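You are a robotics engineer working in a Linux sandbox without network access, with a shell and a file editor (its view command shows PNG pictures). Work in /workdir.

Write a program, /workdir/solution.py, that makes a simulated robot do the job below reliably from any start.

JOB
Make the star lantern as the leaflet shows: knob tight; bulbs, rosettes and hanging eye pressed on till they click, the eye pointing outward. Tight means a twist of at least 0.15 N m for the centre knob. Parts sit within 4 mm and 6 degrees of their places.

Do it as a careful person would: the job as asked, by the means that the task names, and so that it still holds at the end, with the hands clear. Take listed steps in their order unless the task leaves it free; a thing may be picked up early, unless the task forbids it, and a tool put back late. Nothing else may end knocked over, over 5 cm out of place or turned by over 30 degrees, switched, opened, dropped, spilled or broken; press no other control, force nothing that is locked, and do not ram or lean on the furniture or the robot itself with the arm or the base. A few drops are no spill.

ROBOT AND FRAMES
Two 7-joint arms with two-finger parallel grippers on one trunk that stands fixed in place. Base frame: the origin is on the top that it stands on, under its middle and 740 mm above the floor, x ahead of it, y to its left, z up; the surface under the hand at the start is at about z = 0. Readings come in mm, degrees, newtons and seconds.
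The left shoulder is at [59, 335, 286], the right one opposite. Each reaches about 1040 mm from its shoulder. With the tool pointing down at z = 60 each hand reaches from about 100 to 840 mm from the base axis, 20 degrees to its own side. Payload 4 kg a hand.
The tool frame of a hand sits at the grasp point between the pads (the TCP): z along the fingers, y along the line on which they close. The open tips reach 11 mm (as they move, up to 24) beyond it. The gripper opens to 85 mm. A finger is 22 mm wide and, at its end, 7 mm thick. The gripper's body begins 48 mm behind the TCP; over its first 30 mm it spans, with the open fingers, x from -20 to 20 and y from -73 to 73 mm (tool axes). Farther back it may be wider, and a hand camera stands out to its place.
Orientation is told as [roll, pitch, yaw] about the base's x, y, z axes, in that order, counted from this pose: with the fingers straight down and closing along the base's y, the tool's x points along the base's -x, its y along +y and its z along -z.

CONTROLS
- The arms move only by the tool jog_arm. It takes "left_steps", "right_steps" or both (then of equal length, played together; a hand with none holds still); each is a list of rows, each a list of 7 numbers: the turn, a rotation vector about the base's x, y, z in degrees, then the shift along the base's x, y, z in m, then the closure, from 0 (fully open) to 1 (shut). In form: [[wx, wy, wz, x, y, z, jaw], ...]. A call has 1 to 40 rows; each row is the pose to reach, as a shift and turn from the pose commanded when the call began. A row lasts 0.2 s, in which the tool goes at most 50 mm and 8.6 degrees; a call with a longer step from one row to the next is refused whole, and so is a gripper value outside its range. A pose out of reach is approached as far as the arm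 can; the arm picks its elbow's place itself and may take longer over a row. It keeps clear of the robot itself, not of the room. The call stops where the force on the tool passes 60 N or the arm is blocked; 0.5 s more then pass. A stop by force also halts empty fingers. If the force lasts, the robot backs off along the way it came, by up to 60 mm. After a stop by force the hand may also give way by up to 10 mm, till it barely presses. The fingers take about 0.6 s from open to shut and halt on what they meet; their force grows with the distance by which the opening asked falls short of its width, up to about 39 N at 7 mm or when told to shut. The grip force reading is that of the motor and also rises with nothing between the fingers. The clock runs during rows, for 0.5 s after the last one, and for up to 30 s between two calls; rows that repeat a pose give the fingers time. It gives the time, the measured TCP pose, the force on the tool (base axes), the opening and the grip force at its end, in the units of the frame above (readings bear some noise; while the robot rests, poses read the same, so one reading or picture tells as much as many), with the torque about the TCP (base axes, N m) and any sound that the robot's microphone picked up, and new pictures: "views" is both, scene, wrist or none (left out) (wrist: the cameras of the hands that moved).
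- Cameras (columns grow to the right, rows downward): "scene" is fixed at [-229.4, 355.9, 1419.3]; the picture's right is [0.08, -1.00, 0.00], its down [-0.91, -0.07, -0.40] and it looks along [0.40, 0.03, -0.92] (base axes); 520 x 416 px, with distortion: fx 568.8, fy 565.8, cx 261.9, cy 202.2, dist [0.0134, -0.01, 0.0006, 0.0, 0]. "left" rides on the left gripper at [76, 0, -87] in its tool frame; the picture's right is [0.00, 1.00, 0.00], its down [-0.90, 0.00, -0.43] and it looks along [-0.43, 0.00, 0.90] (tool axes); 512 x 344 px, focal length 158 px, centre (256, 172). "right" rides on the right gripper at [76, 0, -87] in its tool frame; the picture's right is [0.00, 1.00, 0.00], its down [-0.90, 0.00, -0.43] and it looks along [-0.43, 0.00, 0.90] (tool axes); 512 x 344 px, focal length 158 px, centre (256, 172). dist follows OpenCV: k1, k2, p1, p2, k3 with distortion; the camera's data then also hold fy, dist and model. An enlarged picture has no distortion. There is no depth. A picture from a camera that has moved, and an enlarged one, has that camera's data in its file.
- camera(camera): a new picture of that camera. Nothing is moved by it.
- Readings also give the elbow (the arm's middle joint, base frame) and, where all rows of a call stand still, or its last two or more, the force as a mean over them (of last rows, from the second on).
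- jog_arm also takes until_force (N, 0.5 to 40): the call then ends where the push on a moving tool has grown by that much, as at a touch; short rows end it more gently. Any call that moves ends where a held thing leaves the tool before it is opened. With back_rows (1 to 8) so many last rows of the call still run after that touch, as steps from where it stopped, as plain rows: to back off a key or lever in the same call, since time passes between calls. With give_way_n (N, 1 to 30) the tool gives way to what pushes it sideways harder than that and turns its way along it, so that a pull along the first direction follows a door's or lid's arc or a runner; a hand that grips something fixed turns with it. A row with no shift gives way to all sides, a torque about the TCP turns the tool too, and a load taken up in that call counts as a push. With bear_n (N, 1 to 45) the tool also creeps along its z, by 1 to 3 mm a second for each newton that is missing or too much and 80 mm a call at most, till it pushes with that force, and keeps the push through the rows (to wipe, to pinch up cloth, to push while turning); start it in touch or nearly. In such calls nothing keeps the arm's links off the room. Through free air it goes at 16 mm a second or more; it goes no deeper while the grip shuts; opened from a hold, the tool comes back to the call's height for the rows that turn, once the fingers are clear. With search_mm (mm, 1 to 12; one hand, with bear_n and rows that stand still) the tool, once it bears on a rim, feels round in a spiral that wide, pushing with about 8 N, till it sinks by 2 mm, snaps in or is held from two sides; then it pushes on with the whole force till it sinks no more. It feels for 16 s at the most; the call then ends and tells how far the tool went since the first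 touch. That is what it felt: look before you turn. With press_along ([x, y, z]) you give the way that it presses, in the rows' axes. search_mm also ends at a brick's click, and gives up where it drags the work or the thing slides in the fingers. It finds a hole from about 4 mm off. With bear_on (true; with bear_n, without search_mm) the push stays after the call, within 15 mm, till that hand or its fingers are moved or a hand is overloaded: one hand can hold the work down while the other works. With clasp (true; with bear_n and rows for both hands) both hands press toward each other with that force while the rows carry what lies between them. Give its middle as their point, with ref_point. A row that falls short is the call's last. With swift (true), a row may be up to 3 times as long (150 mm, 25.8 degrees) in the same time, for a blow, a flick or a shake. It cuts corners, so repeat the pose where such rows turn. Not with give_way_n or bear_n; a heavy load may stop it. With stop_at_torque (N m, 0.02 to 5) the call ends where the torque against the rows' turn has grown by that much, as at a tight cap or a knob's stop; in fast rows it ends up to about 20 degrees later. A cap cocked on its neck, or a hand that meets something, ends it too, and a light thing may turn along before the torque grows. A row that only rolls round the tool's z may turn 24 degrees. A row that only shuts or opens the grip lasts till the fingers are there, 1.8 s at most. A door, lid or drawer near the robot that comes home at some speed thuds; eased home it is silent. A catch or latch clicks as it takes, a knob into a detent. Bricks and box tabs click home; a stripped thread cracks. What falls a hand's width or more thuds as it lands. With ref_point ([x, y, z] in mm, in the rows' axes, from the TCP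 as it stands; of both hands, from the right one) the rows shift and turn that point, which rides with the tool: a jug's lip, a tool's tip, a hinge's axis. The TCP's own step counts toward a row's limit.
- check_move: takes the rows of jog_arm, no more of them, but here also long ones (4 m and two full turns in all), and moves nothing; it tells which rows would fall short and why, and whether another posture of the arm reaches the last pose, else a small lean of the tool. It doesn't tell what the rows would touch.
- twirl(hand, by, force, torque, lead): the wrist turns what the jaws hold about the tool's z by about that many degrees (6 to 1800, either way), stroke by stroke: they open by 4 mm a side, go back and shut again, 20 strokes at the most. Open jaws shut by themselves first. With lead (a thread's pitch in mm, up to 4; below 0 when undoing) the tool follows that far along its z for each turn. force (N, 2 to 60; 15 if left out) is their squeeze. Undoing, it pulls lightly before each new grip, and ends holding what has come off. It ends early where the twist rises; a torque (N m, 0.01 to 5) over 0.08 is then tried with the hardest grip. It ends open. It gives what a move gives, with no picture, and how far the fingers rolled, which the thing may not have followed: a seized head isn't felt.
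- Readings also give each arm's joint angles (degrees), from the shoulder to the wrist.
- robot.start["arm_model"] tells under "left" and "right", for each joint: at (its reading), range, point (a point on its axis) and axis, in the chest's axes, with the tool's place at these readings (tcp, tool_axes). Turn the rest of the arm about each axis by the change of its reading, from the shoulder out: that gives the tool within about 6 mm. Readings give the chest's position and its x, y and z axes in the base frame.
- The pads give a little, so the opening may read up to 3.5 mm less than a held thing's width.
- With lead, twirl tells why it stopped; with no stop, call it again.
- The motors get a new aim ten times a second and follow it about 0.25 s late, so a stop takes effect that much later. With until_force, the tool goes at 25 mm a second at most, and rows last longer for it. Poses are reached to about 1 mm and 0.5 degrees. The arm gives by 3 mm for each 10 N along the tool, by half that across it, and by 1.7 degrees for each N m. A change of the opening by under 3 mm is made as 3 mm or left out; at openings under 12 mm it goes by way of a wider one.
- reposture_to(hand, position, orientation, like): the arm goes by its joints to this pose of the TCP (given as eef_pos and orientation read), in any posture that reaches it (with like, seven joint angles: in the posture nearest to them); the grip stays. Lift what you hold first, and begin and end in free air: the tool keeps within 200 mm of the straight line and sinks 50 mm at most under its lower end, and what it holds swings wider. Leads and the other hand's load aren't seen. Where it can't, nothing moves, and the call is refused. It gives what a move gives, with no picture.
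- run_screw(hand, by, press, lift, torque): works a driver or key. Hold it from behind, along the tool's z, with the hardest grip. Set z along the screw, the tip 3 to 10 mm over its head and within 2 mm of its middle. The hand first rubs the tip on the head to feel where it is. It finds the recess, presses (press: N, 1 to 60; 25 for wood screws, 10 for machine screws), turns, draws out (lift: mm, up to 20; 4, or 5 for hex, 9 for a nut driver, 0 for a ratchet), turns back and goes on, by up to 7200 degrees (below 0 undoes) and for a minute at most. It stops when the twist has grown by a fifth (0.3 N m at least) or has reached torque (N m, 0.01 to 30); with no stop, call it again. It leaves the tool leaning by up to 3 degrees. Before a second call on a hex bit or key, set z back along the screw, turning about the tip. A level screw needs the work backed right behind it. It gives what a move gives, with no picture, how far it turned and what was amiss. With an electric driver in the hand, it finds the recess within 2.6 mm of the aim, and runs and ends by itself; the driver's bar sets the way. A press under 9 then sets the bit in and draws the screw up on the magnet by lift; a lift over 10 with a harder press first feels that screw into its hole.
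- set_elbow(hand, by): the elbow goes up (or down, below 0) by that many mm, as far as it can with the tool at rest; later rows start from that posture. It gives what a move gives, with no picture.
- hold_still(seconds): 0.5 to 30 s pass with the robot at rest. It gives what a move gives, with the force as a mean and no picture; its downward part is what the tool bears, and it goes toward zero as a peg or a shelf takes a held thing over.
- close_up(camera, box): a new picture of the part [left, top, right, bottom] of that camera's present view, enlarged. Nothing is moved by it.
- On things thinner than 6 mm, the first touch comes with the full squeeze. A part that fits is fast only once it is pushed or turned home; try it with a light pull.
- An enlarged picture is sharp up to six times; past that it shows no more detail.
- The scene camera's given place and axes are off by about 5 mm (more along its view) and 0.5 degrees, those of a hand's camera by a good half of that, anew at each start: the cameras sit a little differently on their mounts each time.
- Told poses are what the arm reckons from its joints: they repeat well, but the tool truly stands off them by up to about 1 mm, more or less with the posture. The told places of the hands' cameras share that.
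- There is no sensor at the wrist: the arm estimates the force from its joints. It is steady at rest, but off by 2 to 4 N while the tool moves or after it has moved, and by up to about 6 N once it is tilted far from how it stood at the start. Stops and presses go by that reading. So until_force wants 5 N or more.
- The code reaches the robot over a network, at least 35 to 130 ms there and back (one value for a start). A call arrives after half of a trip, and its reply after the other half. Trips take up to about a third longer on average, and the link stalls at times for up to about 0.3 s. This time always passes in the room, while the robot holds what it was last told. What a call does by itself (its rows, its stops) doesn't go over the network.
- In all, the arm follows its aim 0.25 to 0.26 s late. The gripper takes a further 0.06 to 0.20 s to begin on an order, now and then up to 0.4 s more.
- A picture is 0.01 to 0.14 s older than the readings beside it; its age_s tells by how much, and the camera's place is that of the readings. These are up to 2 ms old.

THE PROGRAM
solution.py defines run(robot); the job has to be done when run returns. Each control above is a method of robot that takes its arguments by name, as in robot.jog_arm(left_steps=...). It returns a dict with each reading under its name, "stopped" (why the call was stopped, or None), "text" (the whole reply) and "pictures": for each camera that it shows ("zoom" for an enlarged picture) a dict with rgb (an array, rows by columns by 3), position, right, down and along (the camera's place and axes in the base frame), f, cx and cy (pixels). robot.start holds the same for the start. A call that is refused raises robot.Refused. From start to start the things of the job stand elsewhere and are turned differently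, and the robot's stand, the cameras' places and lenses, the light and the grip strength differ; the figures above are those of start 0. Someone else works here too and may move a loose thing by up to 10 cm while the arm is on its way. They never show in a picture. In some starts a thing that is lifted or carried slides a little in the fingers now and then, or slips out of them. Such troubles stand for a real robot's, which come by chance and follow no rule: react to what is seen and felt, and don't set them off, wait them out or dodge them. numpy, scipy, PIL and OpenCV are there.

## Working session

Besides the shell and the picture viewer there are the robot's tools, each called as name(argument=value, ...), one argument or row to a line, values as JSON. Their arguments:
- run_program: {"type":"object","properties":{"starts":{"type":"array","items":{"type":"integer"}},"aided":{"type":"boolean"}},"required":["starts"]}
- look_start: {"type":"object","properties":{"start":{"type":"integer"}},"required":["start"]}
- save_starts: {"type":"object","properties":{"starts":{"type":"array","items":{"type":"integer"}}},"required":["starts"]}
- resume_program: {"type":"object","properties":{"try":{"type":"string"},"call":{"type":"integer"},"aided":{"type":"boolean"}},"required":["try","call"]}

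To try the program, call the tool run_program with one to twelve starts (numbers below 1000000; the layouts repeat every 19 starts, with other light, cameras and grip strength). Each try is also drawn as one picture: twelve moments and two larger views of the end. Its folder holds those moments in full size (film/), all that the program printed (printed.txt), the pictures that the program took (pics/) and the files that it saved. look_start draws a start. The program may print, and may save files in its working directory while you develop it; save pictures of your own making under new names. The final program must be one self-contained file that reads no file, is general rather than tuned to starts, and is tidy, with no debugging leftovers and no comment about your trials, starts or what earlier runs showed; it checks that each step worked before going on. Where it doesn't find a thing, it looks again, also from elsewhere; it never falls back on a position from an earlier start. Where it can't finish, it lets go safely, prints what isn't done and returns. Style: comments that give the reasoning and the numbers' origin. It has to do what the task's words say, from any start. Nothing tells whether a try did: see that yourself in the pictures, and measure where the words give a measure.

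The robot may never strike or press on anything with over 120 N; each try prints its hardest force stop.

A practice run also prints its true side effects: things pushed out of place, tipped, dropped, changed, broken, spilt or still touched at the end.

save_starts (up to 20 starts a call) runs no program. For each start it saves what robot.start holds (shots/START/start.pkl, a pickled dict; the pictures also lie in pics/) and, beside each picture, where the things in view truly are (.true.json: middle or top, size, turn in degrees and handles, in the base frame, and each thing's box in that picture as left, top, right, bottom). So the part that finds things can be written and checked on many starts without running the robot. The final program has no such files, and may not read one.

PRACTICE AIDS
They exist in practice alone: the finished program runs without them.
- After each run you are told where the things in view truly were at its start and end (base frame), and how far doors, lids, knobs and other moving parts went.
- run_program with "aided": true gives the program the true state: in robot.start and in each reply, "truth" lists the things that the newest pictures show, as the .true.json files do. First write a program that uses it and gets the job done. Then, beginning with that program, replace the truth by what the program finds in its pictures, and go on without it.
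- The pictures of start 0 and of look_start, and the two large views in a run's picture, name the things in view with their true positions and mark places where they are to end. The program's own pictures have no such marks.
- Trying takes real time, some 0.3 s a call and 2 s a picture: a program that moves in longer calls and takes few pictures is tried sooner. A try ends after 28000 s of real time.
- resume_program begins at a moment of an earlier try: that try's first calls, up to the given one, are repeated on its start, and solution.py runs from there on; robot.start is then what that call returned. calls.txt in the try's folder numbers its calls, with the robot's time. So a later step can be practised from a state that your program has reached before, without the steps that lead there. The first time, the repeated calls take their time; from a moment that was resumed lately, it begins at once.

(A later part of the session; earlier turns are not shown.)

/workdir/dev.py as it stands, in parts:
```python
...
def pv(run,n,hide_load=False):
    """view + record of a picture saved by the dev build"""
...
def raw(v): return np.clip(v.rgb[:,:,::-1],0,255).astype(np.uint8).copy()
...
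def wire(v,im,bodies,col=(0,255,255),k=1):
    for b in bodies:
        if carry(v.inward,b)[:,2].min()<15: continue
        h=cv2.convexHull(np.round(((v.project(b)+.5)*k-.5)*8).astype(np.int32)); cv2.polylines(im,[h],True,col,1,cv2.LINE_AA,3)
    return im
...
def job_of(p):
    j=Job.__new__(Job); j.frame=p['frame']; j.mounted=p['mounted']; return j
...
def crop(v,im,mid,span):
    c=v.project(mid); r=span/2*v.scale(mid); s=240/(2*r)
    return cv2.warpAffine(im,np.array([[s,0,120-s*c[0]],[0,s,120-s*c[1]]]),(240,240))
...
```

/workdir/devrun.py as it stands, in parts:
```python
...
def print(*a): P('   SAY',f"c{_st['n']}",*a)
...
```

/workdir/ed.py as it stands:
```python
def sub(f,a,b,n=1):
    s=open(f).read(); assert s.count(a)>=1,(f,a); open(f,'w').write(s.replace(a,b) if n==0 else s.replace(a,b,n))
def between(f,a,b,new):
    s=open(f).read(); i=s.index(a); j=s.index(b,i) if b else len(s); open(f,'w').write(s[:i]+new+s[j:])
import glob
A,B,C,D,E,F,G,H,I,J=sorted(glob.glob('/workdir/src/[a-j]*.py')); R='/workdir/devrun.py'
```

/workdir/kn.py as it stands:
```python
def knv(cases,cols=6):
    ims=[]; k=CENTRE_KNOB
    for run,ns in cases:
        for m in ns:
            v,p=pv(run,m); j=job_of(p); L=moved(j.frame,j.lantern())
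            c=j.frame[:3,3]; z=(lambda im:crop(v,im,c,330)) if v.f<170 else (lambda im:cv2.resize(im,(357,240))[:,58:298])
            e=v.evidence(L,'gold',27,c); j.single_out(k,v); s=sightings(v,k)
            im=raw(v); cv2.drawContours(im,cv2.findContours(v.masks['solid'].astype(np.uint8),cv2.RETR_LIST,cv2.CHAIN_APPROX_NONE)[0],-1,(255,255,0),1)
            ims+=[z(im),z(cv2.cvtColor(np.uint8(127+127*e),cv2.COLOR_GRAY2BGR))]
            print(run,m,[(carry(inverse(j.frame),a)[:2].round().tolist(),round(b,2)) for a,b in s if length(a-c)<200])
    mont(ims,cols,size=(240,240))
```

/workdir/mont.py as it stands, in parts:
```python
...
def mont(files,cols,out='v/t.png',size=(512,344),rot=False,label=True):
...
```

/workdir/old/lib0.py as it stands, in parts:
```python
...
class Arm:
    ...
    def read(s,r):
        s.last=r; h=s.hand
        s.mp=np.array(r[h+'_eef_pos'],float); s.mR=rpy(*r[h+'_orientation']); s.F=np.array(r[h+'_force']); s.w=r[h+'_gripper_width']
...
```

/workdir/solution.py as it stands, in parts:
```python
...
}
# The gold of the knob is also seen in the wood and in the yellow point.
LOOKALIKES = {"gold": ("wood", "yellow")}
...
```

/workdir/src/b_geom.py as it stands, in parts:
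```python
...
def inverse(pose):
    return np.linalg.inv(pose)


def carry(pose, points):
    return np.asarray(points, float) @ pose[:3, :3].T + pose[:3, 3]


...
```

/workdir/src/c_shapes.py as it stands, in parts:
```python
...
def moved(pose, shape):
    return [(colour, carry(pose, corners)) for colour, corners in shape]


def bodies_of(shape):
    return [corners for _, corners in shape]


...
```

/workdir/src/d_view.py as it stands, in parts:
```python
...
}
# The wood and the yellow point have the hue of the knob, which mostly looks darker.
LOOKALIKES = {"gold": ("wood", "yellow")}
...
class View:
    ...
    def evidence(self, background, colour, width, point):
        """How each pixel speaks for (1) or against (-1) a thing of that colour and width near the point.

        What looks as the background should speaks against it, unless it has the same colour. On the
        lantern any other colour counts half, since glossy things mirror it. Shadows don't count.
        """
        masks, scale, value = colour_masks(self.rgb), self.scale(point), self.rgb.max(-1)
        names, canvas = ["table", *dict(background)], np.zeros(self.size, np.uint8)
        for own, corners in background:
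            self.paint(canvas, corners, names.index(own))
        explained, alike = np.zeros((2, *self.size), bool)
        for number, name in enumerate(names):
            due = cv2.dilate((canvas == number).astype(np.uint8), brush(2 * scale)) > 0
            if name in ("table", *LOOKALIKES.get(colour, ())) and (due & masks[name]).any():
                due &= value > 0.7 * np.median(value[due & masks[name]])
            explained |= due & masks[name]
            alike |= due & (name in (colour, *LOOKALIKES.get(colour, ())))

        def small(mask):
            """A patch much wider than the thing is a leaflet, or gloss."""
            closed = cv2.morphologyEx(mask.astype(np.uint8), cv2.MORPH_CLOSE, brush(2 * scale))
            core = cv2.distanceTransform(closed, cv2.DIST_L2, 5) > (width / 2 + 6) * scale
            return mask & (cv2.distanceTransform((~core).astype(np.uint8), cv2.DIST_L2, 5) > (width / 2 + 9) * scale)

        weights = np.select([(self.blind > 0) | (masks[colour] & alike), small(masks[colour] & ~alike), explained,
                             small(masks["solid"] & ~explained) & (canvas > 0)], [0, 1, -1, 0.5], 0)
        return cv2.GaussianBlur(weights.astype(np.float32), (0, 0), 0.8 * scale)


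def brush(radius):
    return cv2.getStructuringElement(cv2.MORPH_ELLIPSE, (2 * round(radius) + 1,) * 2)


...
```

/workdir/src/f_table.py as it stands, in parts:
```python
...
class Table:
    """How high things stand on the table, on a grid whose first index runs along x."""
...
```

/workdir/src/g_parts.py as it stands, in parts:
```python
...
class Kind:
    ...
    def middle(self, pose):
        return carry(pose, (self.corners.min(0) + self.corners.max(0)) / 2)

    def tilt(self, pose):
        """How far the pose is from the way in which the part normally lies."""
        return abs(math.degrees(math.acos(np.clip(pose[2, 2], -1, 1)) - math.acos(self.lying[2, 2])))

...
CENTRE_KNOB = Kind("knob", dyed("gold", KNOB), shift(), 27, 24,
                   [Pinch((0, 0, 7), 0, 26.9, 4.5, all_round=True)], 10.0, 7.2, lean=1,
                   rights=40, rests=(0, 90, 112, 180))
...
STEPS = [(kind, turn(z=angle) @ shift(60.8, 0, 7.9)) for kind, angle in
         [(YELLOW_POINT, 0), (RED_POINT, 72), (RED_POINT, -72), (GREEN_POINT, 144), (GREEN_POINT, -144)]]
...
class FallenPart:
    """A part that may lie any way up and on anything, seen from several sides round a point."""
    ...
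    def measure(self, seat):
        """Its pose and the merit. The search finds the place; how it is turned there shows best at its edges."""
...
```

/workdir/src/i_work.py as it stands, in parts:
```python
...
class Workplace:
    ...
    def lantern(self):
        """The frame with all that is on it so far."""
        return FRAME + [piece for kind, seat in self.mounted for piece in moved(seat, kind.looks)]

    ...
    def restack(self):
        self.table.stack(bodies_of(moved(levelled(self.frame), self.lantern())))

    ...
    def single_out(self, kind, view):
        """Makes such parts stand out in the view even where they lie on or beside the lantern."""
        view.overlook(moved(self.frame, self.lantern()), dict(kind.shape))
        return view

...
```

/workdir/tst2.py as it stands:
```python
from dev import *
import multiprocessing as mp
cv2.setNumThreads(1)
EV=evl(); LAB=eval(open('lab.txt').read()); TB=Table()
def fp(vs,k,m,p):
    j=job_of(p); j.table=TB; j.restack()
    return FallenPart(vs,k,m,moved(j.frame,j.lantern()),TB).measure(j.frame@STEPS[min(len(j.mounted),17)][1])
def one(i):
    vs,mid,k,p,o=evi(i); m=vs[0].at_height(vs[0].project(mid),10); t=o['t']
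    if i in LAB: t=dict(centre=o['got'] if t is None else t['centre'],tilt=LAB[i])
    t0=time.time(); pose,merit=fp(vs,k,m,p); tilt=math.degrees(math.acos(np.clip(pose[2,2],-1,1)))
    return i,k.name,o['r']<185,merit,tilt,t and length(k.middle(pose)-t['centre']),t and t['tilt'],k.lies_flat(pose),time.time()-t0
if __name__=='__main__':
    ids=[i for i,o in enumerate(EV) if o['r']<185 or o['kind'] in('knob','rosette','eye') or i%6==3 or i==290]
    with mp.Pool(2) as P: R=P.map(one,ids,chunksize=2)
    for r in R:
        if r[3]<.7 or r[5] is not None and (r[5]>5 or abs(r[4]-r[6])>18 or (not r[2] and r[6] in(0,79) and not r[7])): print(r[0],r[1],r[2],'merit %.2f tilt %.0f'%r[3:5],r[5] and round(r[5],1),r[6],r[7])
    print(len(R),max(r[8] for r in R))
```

View /workdir/v/t.png

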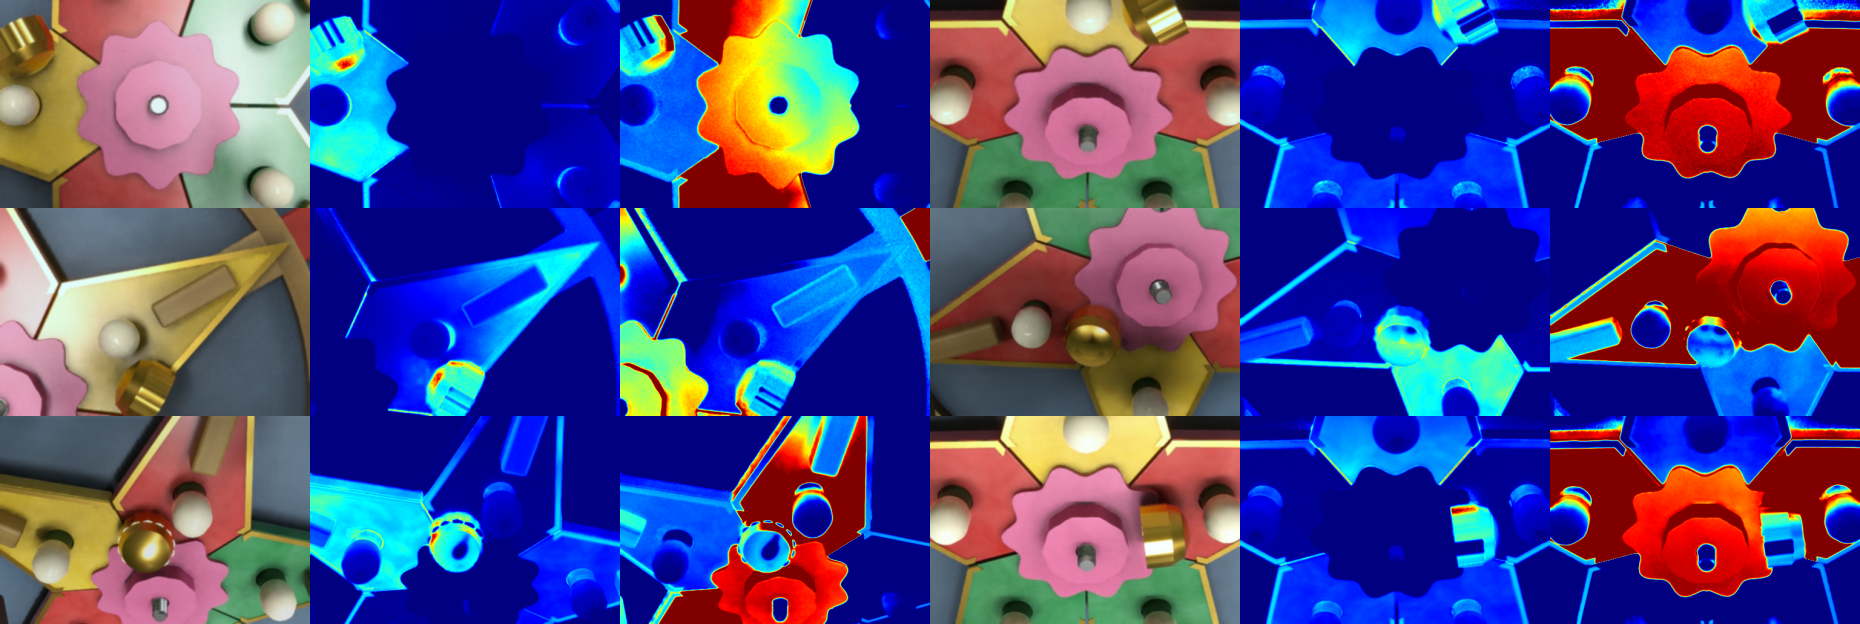

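```bash
cd /workdir; python3 - <<'E'
from ed import *
sub(D,'''            if name in ("table", *LOOKALIKES.get(colour, ())) and (due & masks[name]).any():
                due &= value > 0.7 * np.median(value[due & masks[name]])
''','''            if name == "table" and masks[name].any():
                due &= value > 0.7 * np.median(value[masks[name]])
            if (name, colour) == ("yellow", "gold"):
                # The point's plate is evenly lit, the knob is streaked.
                due &= cv2.dilate(value, brush(2 * scale)) < 1.25 * cv2.erode(value, brush(2 * scale))
''')
sub(D,"# The wood and the yellow point have the hue of the knob, which mostly looks darker.","# The gold of the knob is also seen in the wood and in the yellow point.")
E
./p <<'E'
exec(open('kn.py').read())
knv((('022_start117',(925,930,931)),('022_start120',(709,710,714,720)),('022_start122',(919,920)),('019_start18',(718,719,723,724,729,730,734))),8)
E
```

```text
022_start117 925 [([20.0, -40.0], 1.0)]
022_start117 930 [([40.0, 119.0], 0.31), ([1.0, -52.0], 0.78), ([39.0, 118.0], 0.34), ([41.0, 111.0], 0.29)]
022_start117 931 [([67.0, 3.0], 0.27), ([1.0, -50.0], 0.7)]
022_start120 709 [([13.0, -38.0], 0.89)]
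022_start120 710 [([68.0, 2.0], 0.36), ([13.0, -39.0], 0.67)]
022_start120 714 [([34.0, -27.0], 0.53)]
022_start120 720 [([17.0, -14.0], 0.61), ([64.0, 4.0], 0.56)]
022_start122 919 [([39.0, -110.0], 0.28), ([-9.0, -36.0], 0.89)]
022_start122 920 [([-9.0, -36.0], 0.8)]
019_start18 718 []
019_start18 719 [([60.0, -29.0], 0.5)]
019_start18 723 [([45.0, -38.0], 0.36), ([37.0, -109.0], 0.49)]
019_start18 724 [([44.0, -28.0], 0.56)]
019_start18 729 []
019_start18 730 [([52.0, -26.0], 0.62)]
019_start18 734 [([31.0, -34.0], 0.68)]
```

View /workdir/v/t.png

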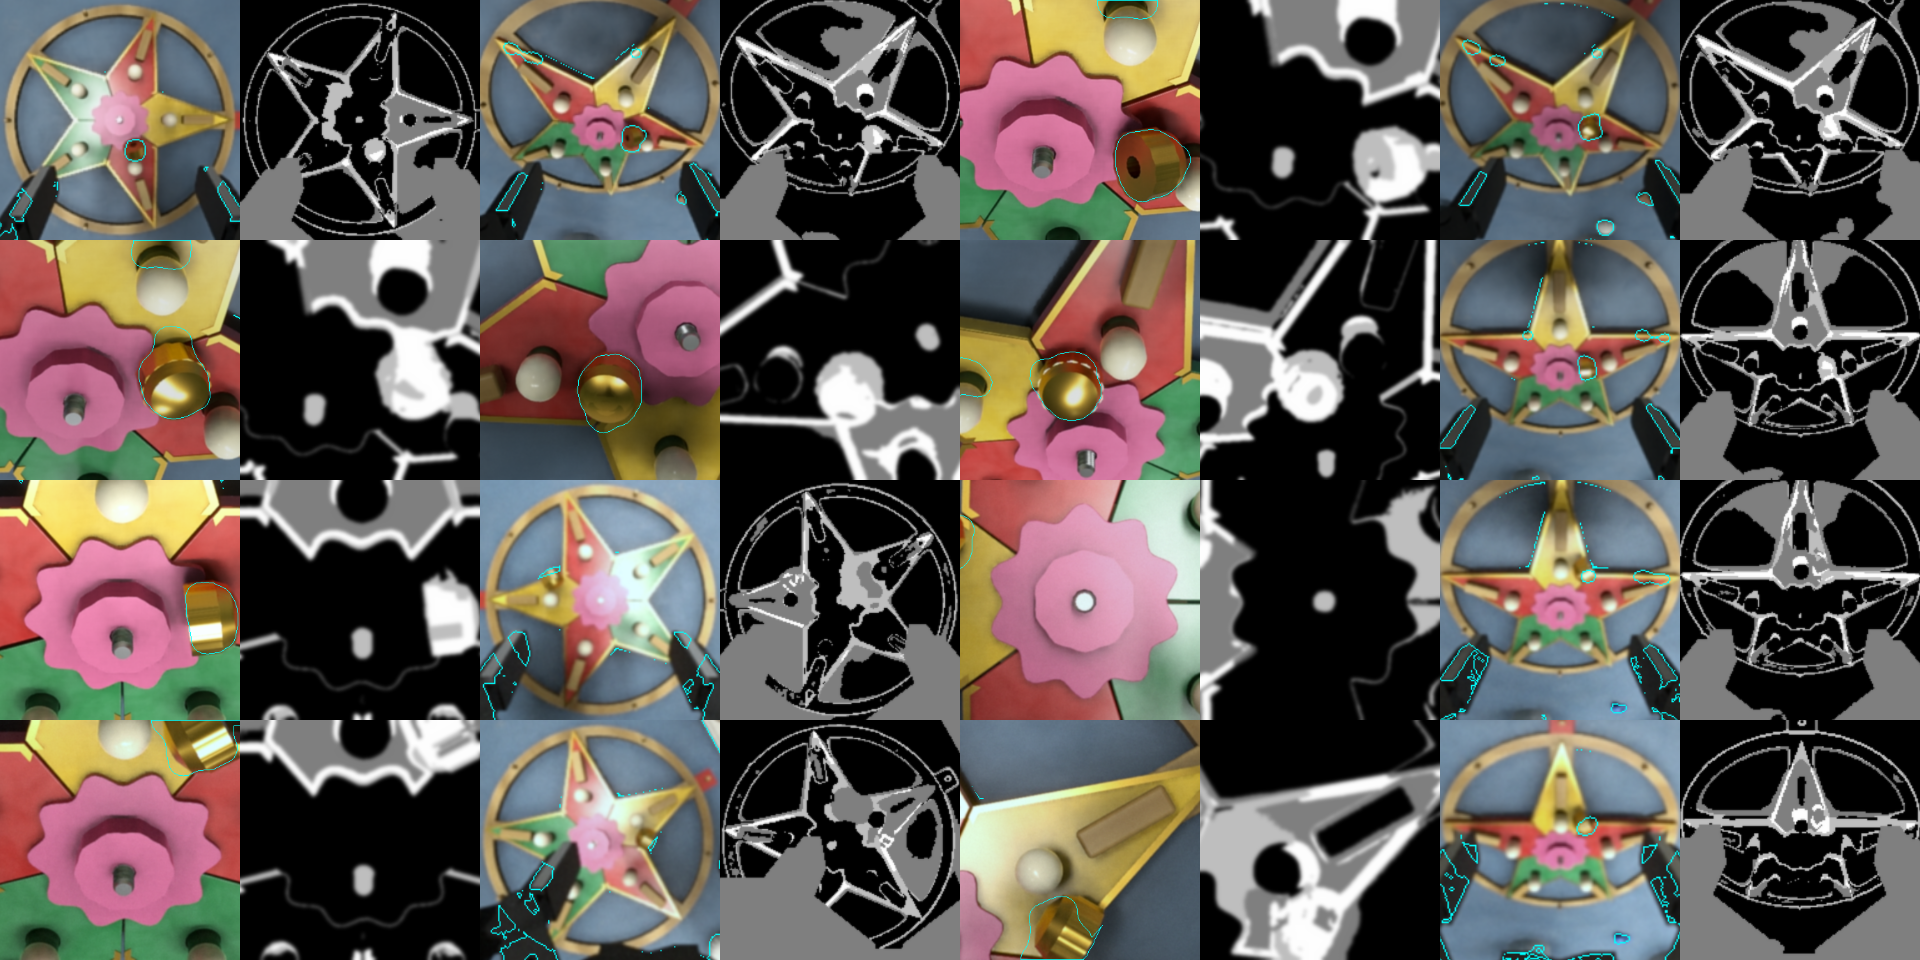

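```bash
cd /workdir; python3 - <<'E'
from ed import *
sub(D,'''                due &= cv2.dilate(value, brush(2 * scale)) < 1.25 * cv2.erode(value, brush(2 * scale))
''','''                streaked = cv2.dilate(value, brush(4 * scale)) > 1.25 * cv2.erode(value, brush(4 * scale))
                due &= cv2.erode(streaked.astype(np.uint8), brush(5 * scale)) == 0
''')
E
grep -n "def fp" -A10 tst2.py; cat >> kn.py <<'E'
def kfit(run,ns,pts,k=CENTRE_KNOB):
    vs=[]
    for m in ns:
        v,p=pv(run,m); vs.append(job_of(p).single_out(k,v))
    j=job_of(p); j.table=TB; j.restack(); out=[]
    for pt in pts:
        pt=carry(j.frame,[*pt,9.5]); pose,m=FallenPart(vs,k,pt,moved(j.frame,j.lantern()),TB).measure(j.frame@STEPS[len(j.mounted)][1])
        print(run,f'{m:.2f}',carry(inverse(j.frame),k.middle(pose)),f'tilt {k.tilt(pose):.0f} low {carry(pose,k.corners)[:,2].min():.1f}')
        out+=[crop(v,wire(v,raw(v),bodies_of(moved(pose,k.shape))),k.middle(pose),70) for v in vs]+[np.zeros((240,240,3),np.uint8)]*(3-len(vs))
    return out
TB=Table(); TB.bare[:]=True
E
./p <<'E'
exec(open('kn.py').read())
o=kfit('022_start117',(926,931),[(20,-40),(65,3)])+kfit('022_start120',(710,714,720),[(13,-38),(65,3)])+kfit('022_start122',(915,920),[(11,-36)])+kfit('019_start18',(719,724,730),[(52,-26)])
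mont(o,6,size=(240,240))
E
```

```text
5:def fp(vs,k,m,p):
6-    j=job_of(p); j.table=TB; j.restack()
7-    return FallenPart(vs,k,m,moved(j.frame,j.lantern()),TB).measure(j.frame@STEPS[min(len(j.mounted),17)][1])
8-def one(i):
9-    vs,mid,k,p,o=evi(i); m=vs[0].at_height(vs[0].project(mid),10); t=o['t']
10-    if i in LAB: t=dict(centre=o['got'] if t is None else t['centre'],tilt=LAB[i])
11-    t0=time.time(); pose,merit=fp(vs,k,m,p); tilt=math.degrees(math.acos(np.clip(pose[2,2],-1,1)))
12-    return i,k.name,o['r']<185,merit,tilt,t and length(k.middle(pose)-t['centre']),t and t['tilt'],k.lies_flat(pose),time.time()-t0
13-if __name__=='__main__':
14-    ids=[i for i,o in enumerate(EV) if o['r']<185 or o['kind'] in('knob','rosette','eye') or i%6==3 or i==290]
15-    with mp.Pool(2) as P: R=P.map(one,ids,chunksize=2)
022_start117 1.31 [ 18.85 -37.98  30.36] tilt 120 low 17.7
022_start117 0.58 [79.12 13.04 31.38] tilt 113 low 18.8
022_start120 1.28 [ 26.09 -29.12  28.83] tilt 11 low 17.5
022_start120 1.28 [ 26.09 -29.2   28.79] tilt 12 low 17.2
022_start122 1.01 [ 11.99 -33.17  34.4 ] tilt 83 low 19.9
019_start18 1.03 [ 58.29 -23.58  30.04] tilt 106 low 17.0
```

View /workdir/v/t.png

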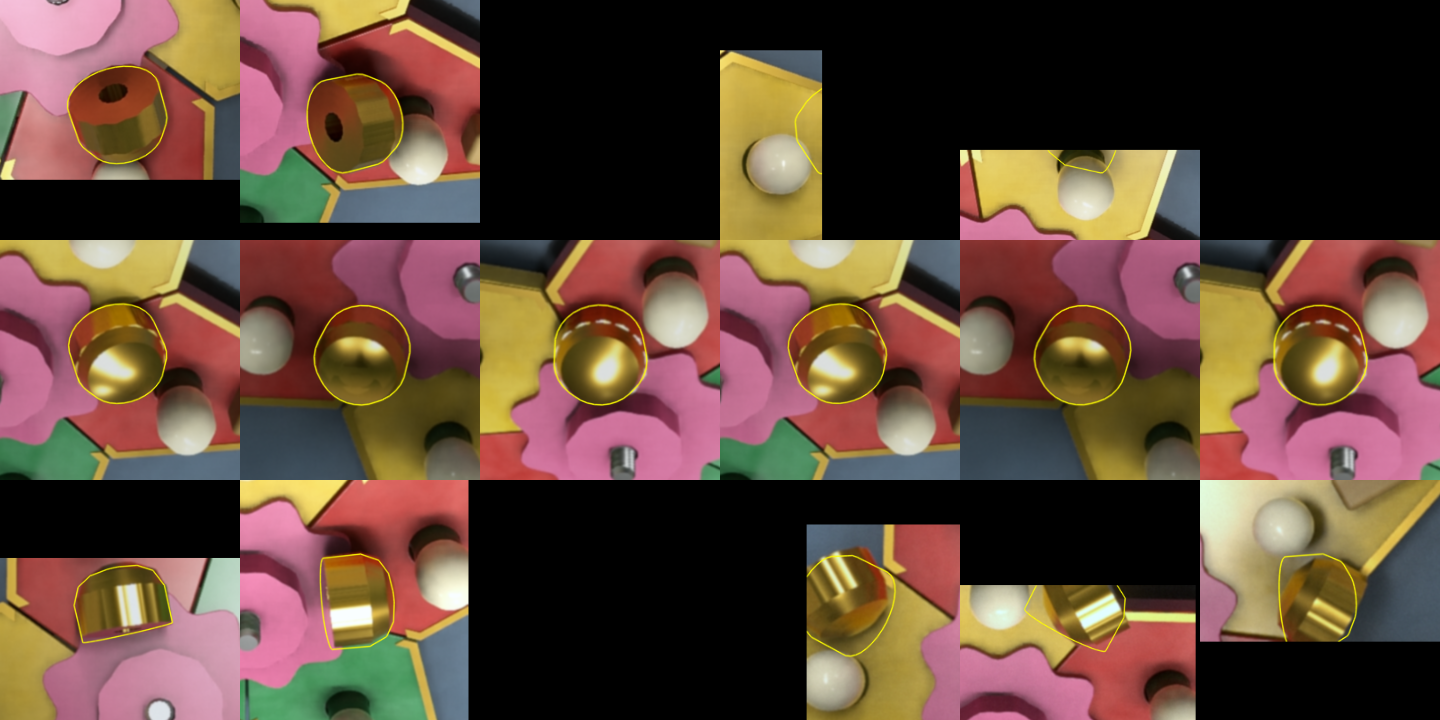

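```bash
cd /workdir && wc -l src/* && cat mk.sh && cat src/j_job.py
```

```text
    26 src/a_head.py
    72 src/b_geom.py
   121 src/c_shapes.py
   351 src/d_view.py
   222 src/e_hand.py
   119 src/f_table.py
   267 src/g_parts.py
   179 src/h_plan.py
   326 src/i_work.py
   320 src/j_job.py
  2003 total
#!/bin/bash
# mk.sh : library + dev helpers -> solution.py ; mk.sh final : library alone
cd /workdir
if [ "$1" = final ]; then cat src/[a-y]*.py > solution.py; else cat src/[a-y]*.py devrun.py $1 > solution.py; fi
python3 -m py_compile solution.py
# ---------------------------------------------------------------------------------------------
# The job
# ---------------------------------------------------------------------------------------------

# The knob sinks by 1 mm a turn, and meets the flower after six.
THREAD = 6 * 360
# A turn of the wrist for which the arm has room wherever it has been brought.
STROKE = 100


class Job(Workplace):
    def __init__(self, robot):
        super().__init__(robot)
        # The seat of the part in work, once that part has been let go of there.
        self.placed = None
        self.knob_turned = 0.0
        self.slid = np.zeros(3)

    def take(self, kind, plan):
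        hand, pinch = plan.hand, plan.pinch
        self.travel(hand, shift(z=30) @ plan.start @ plan.grip, pinch.width + SPREAD)
        view = self.single_out(kind, hand.look(kind.middle(plan.start), kind.size + 30))
        pose = self.measure_lying(view, kind, plan.start)
        if pose is None and kind not in self.upset:
            raise Setback("it has been moved")
        pose = plan.start if pose is None else pose
        goal = pose @ plan.grip
        hand.move(shift(z=22) @ goal, rest=1)
        down = hand.descend(goal, 5)
        if down:
            hand.open_to(0)
        # The pads give, so the opening reads up to 3.5 mm less than the part's width. To be laid
        # down again, the part needn't be held just where it was meant to be.
        least, most = (pinch.width - 4.5, pinch.width + 1.5) if plan.direct else (4, pinch.width + SPREAD - 1)
        if not (down and least < hand.width < most):
            hand.open_to(pinch.width + SPREAD)
            hand.shunned.append(goal)
            self.mislay(kind, kind.middle(pose))
            raise Setback("the fingers didn't get hold of it")
        # The fingers push it to their middle.
        held = inverse(hand.pose) @ pose
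        self.load = Load(hand, kind, pinch, hand.width, shift(y=-(held @ kind.jaws(pinch))[1, 3]) @ held)
        self.check_move(hand.rise())
        self.measure_load(kind.solid)

    def measure_load(self, shape):
        """Measures how the part sits in the fingers; if it isn't as it was, it is sought further round."""
        hand, kind, pinch = self.load.hand, self.load.kind, self.load.pinch
        view = hand.look(kind.middle(self.load.pose), kind.size + 25)
        pivot = hand.pose @ shift(z=tip_reach(pinch.width) - pinch.depth)
        for spread, reaches, enough in (((2, 1, 0.5, 0.5, 2, 3), (4, 2, 1.2, 1), 0.4),
                                        ((5, 1, 2, 0.5, 10, 3), (9, 6, 4, 2, 1.2, 1), 0.6)):
            pose, share = fit_pose(view, shape, self.load.pose, pivot, spread, reaches)
            if share > enough:
                self.load.held = inverse(hand.pose) @ pose
                return

    def let_go(self):
        hand, pinch, self.load = self.load.hand, self.load.pinch, None
        hand.open_to(pinch.width + SPREAD)
        hand.rise()

    def put_down(self, spot):
        hand, kind = self.load.hand, self.load.kind
        goal = spot @ inverse(self.load.held)
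        self.travel(hand, shift(z=12) @ goal)
        hand.move(shift(z=-3) @ goal, step=2, until_force=6)
        self.loose[kind][:1] = [kind.middle(spot)]
        self.let_go()

    def offset_from(self, seat):
        return (inverse(self.frame @ seat) @ self.load.pose)[:3, 3]

    def height_over(self, seat):
        return self.offset_from(seat)[2]

    def insert(self, seat):
        """Brings the load over its socket, post or peg and lowers it till it rests."""
        hand, kind = self.load.hand, self.load.kind

        def tool(height):
            return self.frame @ shift(z=height) @ seat @ inverse(self.load.held)

        for _ in range(3):
            self.travel(hand, tool(kind.mouth + 20))
            if not self.fit_frame(self.look_past_load(hand)):
                self.find_frame([hand])
                continue
            self.measure_load(kind.before(self.lantern_bodies(self.load.pose)))
            self.check_move(hand.move(tool(kind.mouth + 4), step=8, rest=1))
            hand.clicked = False
            hand.move(tool(kind.rest - 3), step=1.5, until_force=6)
            # Feeling round for the hole drags the frame along if the part is already in it.
            for _ in range(2):
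                if self.height_over(seat) > kind.rest + 3 and not self.load.slipped:
                    hand.press(7, rows=2, search_mm=4)
            # A part that slips once it has found the hole falls the rest of the way by itself.
            if (self.height_over(seat) < (kind.mouth - 2 if self.load.slipped else kind.rest + 3.5)
                    and length(self.offset_from(seat)[:2]) < 5):
                return
            self.check_load()
        raise Setback("it wouldn't go on")

    def press_home(self, seat):
        """Presses ever harder till it clicks, or till the part slides in the fingers."""
        hand = self.load.hand
        for force in (14, 19, 24, 29):
            if not (hand.clicked or self.load.slipped) and self.height_over(seat) > -2.5:
                hand.press(force)

    def start_thread(self):
        """The knob only perches on the post till the thread has taken, so it is turned before it is let go."""
        self.knob_turned = 0.0
        if not self.load.slipped:
            self.load.hand.press(5, rows=2)
            self.knob_turned = self.load.hand.twirl(240)

    def place(self, kind, seat):
        """Finds a part and sets it on its seat, by way of free spots if it lies awkwardly."""
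        for _ in range(8):
            pose = self.find(kind)
            if self.lies_free(kind, pose):
                plan = choose_plan(self.table, self.hands, kind, pose, levelled(self.frame), seat)
            else:
                plan = rescue_plan(self.table, self.hands, kind, pose)
            seat = inverse(levelled(self.frame)) @ plan.goal if plan.direct else seat
            if self.make_room(kind, plan):
                continue
            self.take(kind, plan)
            if plan.direct:
                self.insert(seat)
                if kind.clicks:
                    self.press_home(seat)
                if kind is CENTRE_KNOB:
                    self.start_thread()
                self.let_go()
                self.placed = seat
                return
            self.put_down(plan.goal)
        raise Setback("no grip suits it")

    def come_over(self, tools, opening):
        """Brings a hand over the easiest of these tool poses on the frame. Gives the hand and that pose."""
        costs = [effort(self.table, hand, self.frame @ tools, hand_balls(opening)) + lean_of(tools) / 40
                 + 0.3 * hand.parked for hand in self.hands]
        hand, tool = self.hands[np.argmin(np.min(costs, 1))], tools[np.argmin(np.min(costs, 0))]
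        self.travel(hand, self.frame @ shift(z=35) @ tool, opening)
        if not self.fit_frame(hand.look()):
            self.find_frame(self.hands)
            raise Setback("the frame has moved")
        hand.move(self.frame @ shift(z=20) @ tool, step=8, rest=1)
        return hand, self.frame @ tool

    def grip_centre(self, width):
        """Shuts a hand on the post or the knob. Gives the hand, its pose, and whether it holds such a thing."""
        # The finger tips stay 3.5 mm over the flower, and the knob sinks between them as it turns.
        hand, tool = self.come_over(np.array([tool_at((0, 0, 33.5 + tip_reach(width)), yaw)
                                              for yaw in range(0, 360, 15)]), width + SPREAD)
        down = hand.descend(tool, 3)
        if down:
            hand.open_to(0)
        return hand, tool, down and abs(hand.width - width) < 4

    def make_room(self, kind, plan):
        """Slides the frame away from a part that lies too close to it for the fingers. True if it did."""
        tight = (self.table.intrusion(plan.start @ plan.grip, hand_balls(plan.pinch.width + SPREAD)) > 0.6
                 or any(hand.shunned for hand in self.hands))
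        slide = freeing_slide(self.table, self.frame, kind, plan.start, self.slid) if tight else None
        if slide is None:
            return False
        width = CENTRE_KNOB.pinches[0].width if CENTRE_KNOB in dict(self.mounted) else POST_WIDTH
        hand, tool, holds = self.grip_centre(width)
        if holds:
            hand.move(shift(*slide) @ tool, step=4, rest=1, until_force=15)
            self.frame = shift(*(hand.pose - tool)[:2, 3]) @ self.frame
        self.slid += slide
        hand.open_to(width + SPREAD)
        hand.rise()
        self.find_frame(self.hands)
        for hand in self.hands:
            hand.shunned.clear()
        return True

    def press_on_top(self, kind, seat):
        """Presses with the shut finger tips, for a part that hasn't clicked yet. False if it isn't there."""
        top = [0, 0, kind.corners[:, 2].max()]
        hand, tool = self.come_over(np.array([seat @ tool_at(top, yaw, lean) @ shift(z=-tip_reach(0))
                                              for lean in (0, 20, -20) for yaw in range(0, 360, 30)]), 0.01)
        hand.clicked = False
        touched = hand.move(shift(z=-5) @ tool, step=1.5, until_force=6)["stopped"]
        there = touched and hand.pose[2, 3] < tool[2, 3] + kind.rest + 3.5
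        for force in (20, 28, 36, 44):
            if there and not hand.clicked:
                hand.press(force)
        hand.rise()
        if there and not hand.clicked:
            print(f"{kind.name}: pressed on with 44 N, but no click was heard")
        return there

    def turn_knob(self, hand, home, opening):
        """Turns the knob on by one stroke; True if it is so tight that it stays behind.

        The wrist's reading of the twist wanders by more than the 0.15 N m that is asked, so the
        fingers are the gauge: the knob's corners force them 1.1 mm apart, which takes over 0.25 N m.
        """
        start = home @ turn(z=-STROKE / 2)
        hand.open_to(opening)
        # The arm has given under the last push; unless it rises, the finger tips drag the flower round.
        hand.move(shift(z=10) @ hand.aim, shift(z=8) @ start, rest=1)
        hand.move(start, rest=1)
        hand.open_to(0)
        # The frame is pressed on the table, or else it would turn along.
        hand.press(10, rows=2)
        narrowest = hand.width
        for _ in range(7):
            hand.move(hand.aim @ turn(z=STROKE / 7), bear_n=10)
            narrowest = min(narrowest, hand.width)
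            if hand.width > narrowest + 0.6:
                return True
        self.knob_turned += STROKE
        return False

    def screw_tight(self, kind):
        """Runs the knob down its thread till it stays behind twice running. False if it isn't on the post."""
        width, stayed = kind.pinches[0].width, 0
        hand, home, there = self.grip_centre(width)
        for _ in range(30):
            if there and stayed < 2:
                stayed = stayed + 1 if self.turn_knob(hand, home, width + SPREAD) else 0
                there = abs(hand.width - width) < 4
        hand.open_to(width + SPREAD)
        hand.rise()
        if there:
            self.find_frame(self.hands)
            # A knob that resists much too soon has jammed.
            if stayed < 2 or self.knob_turned < 0.7 * THREAD:
                raise Setback("it wouldn't get tight")
        return there

    def lies_on_seat(self, hand, kind, seat):
        """Whether a part that is only laid on lies as it should, seen by the hand that has let go of it."""
        if not self.fit_frame(hand.look()):
            self.find_frame(self.hands)
            hand = self.go_over((self.frame @ seat)[:3, 3], 150, self.hands)
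            self.fit_frame(hand.look())
        due = self.frame @ seat
        view = hand.look(kind.middle(due), kind.size + 25)
        shape = kind.before(self.lantern_bodies(due))
        pose, share = fit_pose(view, shape, due, due, (1, 1, 2, 2, 2, 3), (4, 2, 1.2, 1))
        off = inverse(due) @ pose
        return share > 0.4 and length(off[:3, 3]) < 3.5 and length(rotation_vector(off)) < 4.5

    def mount(self, kind, seat):
        if self.placed is None:
            self.place(kind, seat)
        seat, hand = self.placed, min(self.hands, key=lambda hand: hand.parked)
        if kind is CENTRE_KNOB:
            there = self.screw_tight(kind)
        elif kind.clicks:
            there = hand.clicked or self.press_on_top(kind, seat)
        else:
            there = self.lies_on_seat(hand, kind, seat)
        self.placed = None
        if not there:
            self.mislay(kind, kind.middle(self.frame @ seat))
            raise Setback("it isn't on its seat")
        self.mounted.append((kind, seat))
        del self.loose[kind][:1]
        for hand in self.hands:
            hand.shunned.clear()
        self.restack()

    def recover(self):
        """After a setback: lays down what is still held, and notes where to look for what isn't."""
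        if not self.load:
            return
        hand, kind, pinch = self.load.hand, self.load.kind, self.load.pinch
        # Fingers that have lost their load take a moment to shut.
        hand.play([hand.aim] * 3)
        if self.load.slipped:
            self.mislay(kind, kind.middle(self.load.pose))
            self.load.width = hand.width
            hand.shunned.clear()
        if hand.width < 3:
            self.load = None
            return
        grips = inverse(self.load.held)[None]
        spots, costs = resting_places(self.table, hand, kind, pinch, grips, self.load.pose[:3, 3])
        self.put_down(spots[costs.argmin()])

    def persist(self, what, step, *arguments):
        """Tries the step until it works; False if it doesn't."""
        for _ in range(8):
            try:
                self.recover()
                step(*arguments)
                return True
            except (Setback, self.robot.Refused) as setback:
                print(f"{what}: {setback}")
        return False

    def prepare(self):
        self.first_survey()
        self.find_frame(self.hands, range(0, 360, 6))
        for hand in sorted(self.hands, key=lambda hand: hand.parked):
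            self.calibrate(hand)

    def build(self):
        if self.persist("frame", self.prepare):
            for kind, seat in STEPS[len(self.mounted):]:
                if not self.persist(kind.name, self.mount, kind, seat):
                    break
        for hand in sorted(self.hands, key=lambda hand: hand.parked):
            self.persist("hands clear", self.park, hand)
        if len(self.mounted) < len(STEPS):
            print("Not done:", ", ".join(kind.name for kind, _ in STEPS[len(self.mounted):]))


def run(robot):
    Job(robot).build()
```

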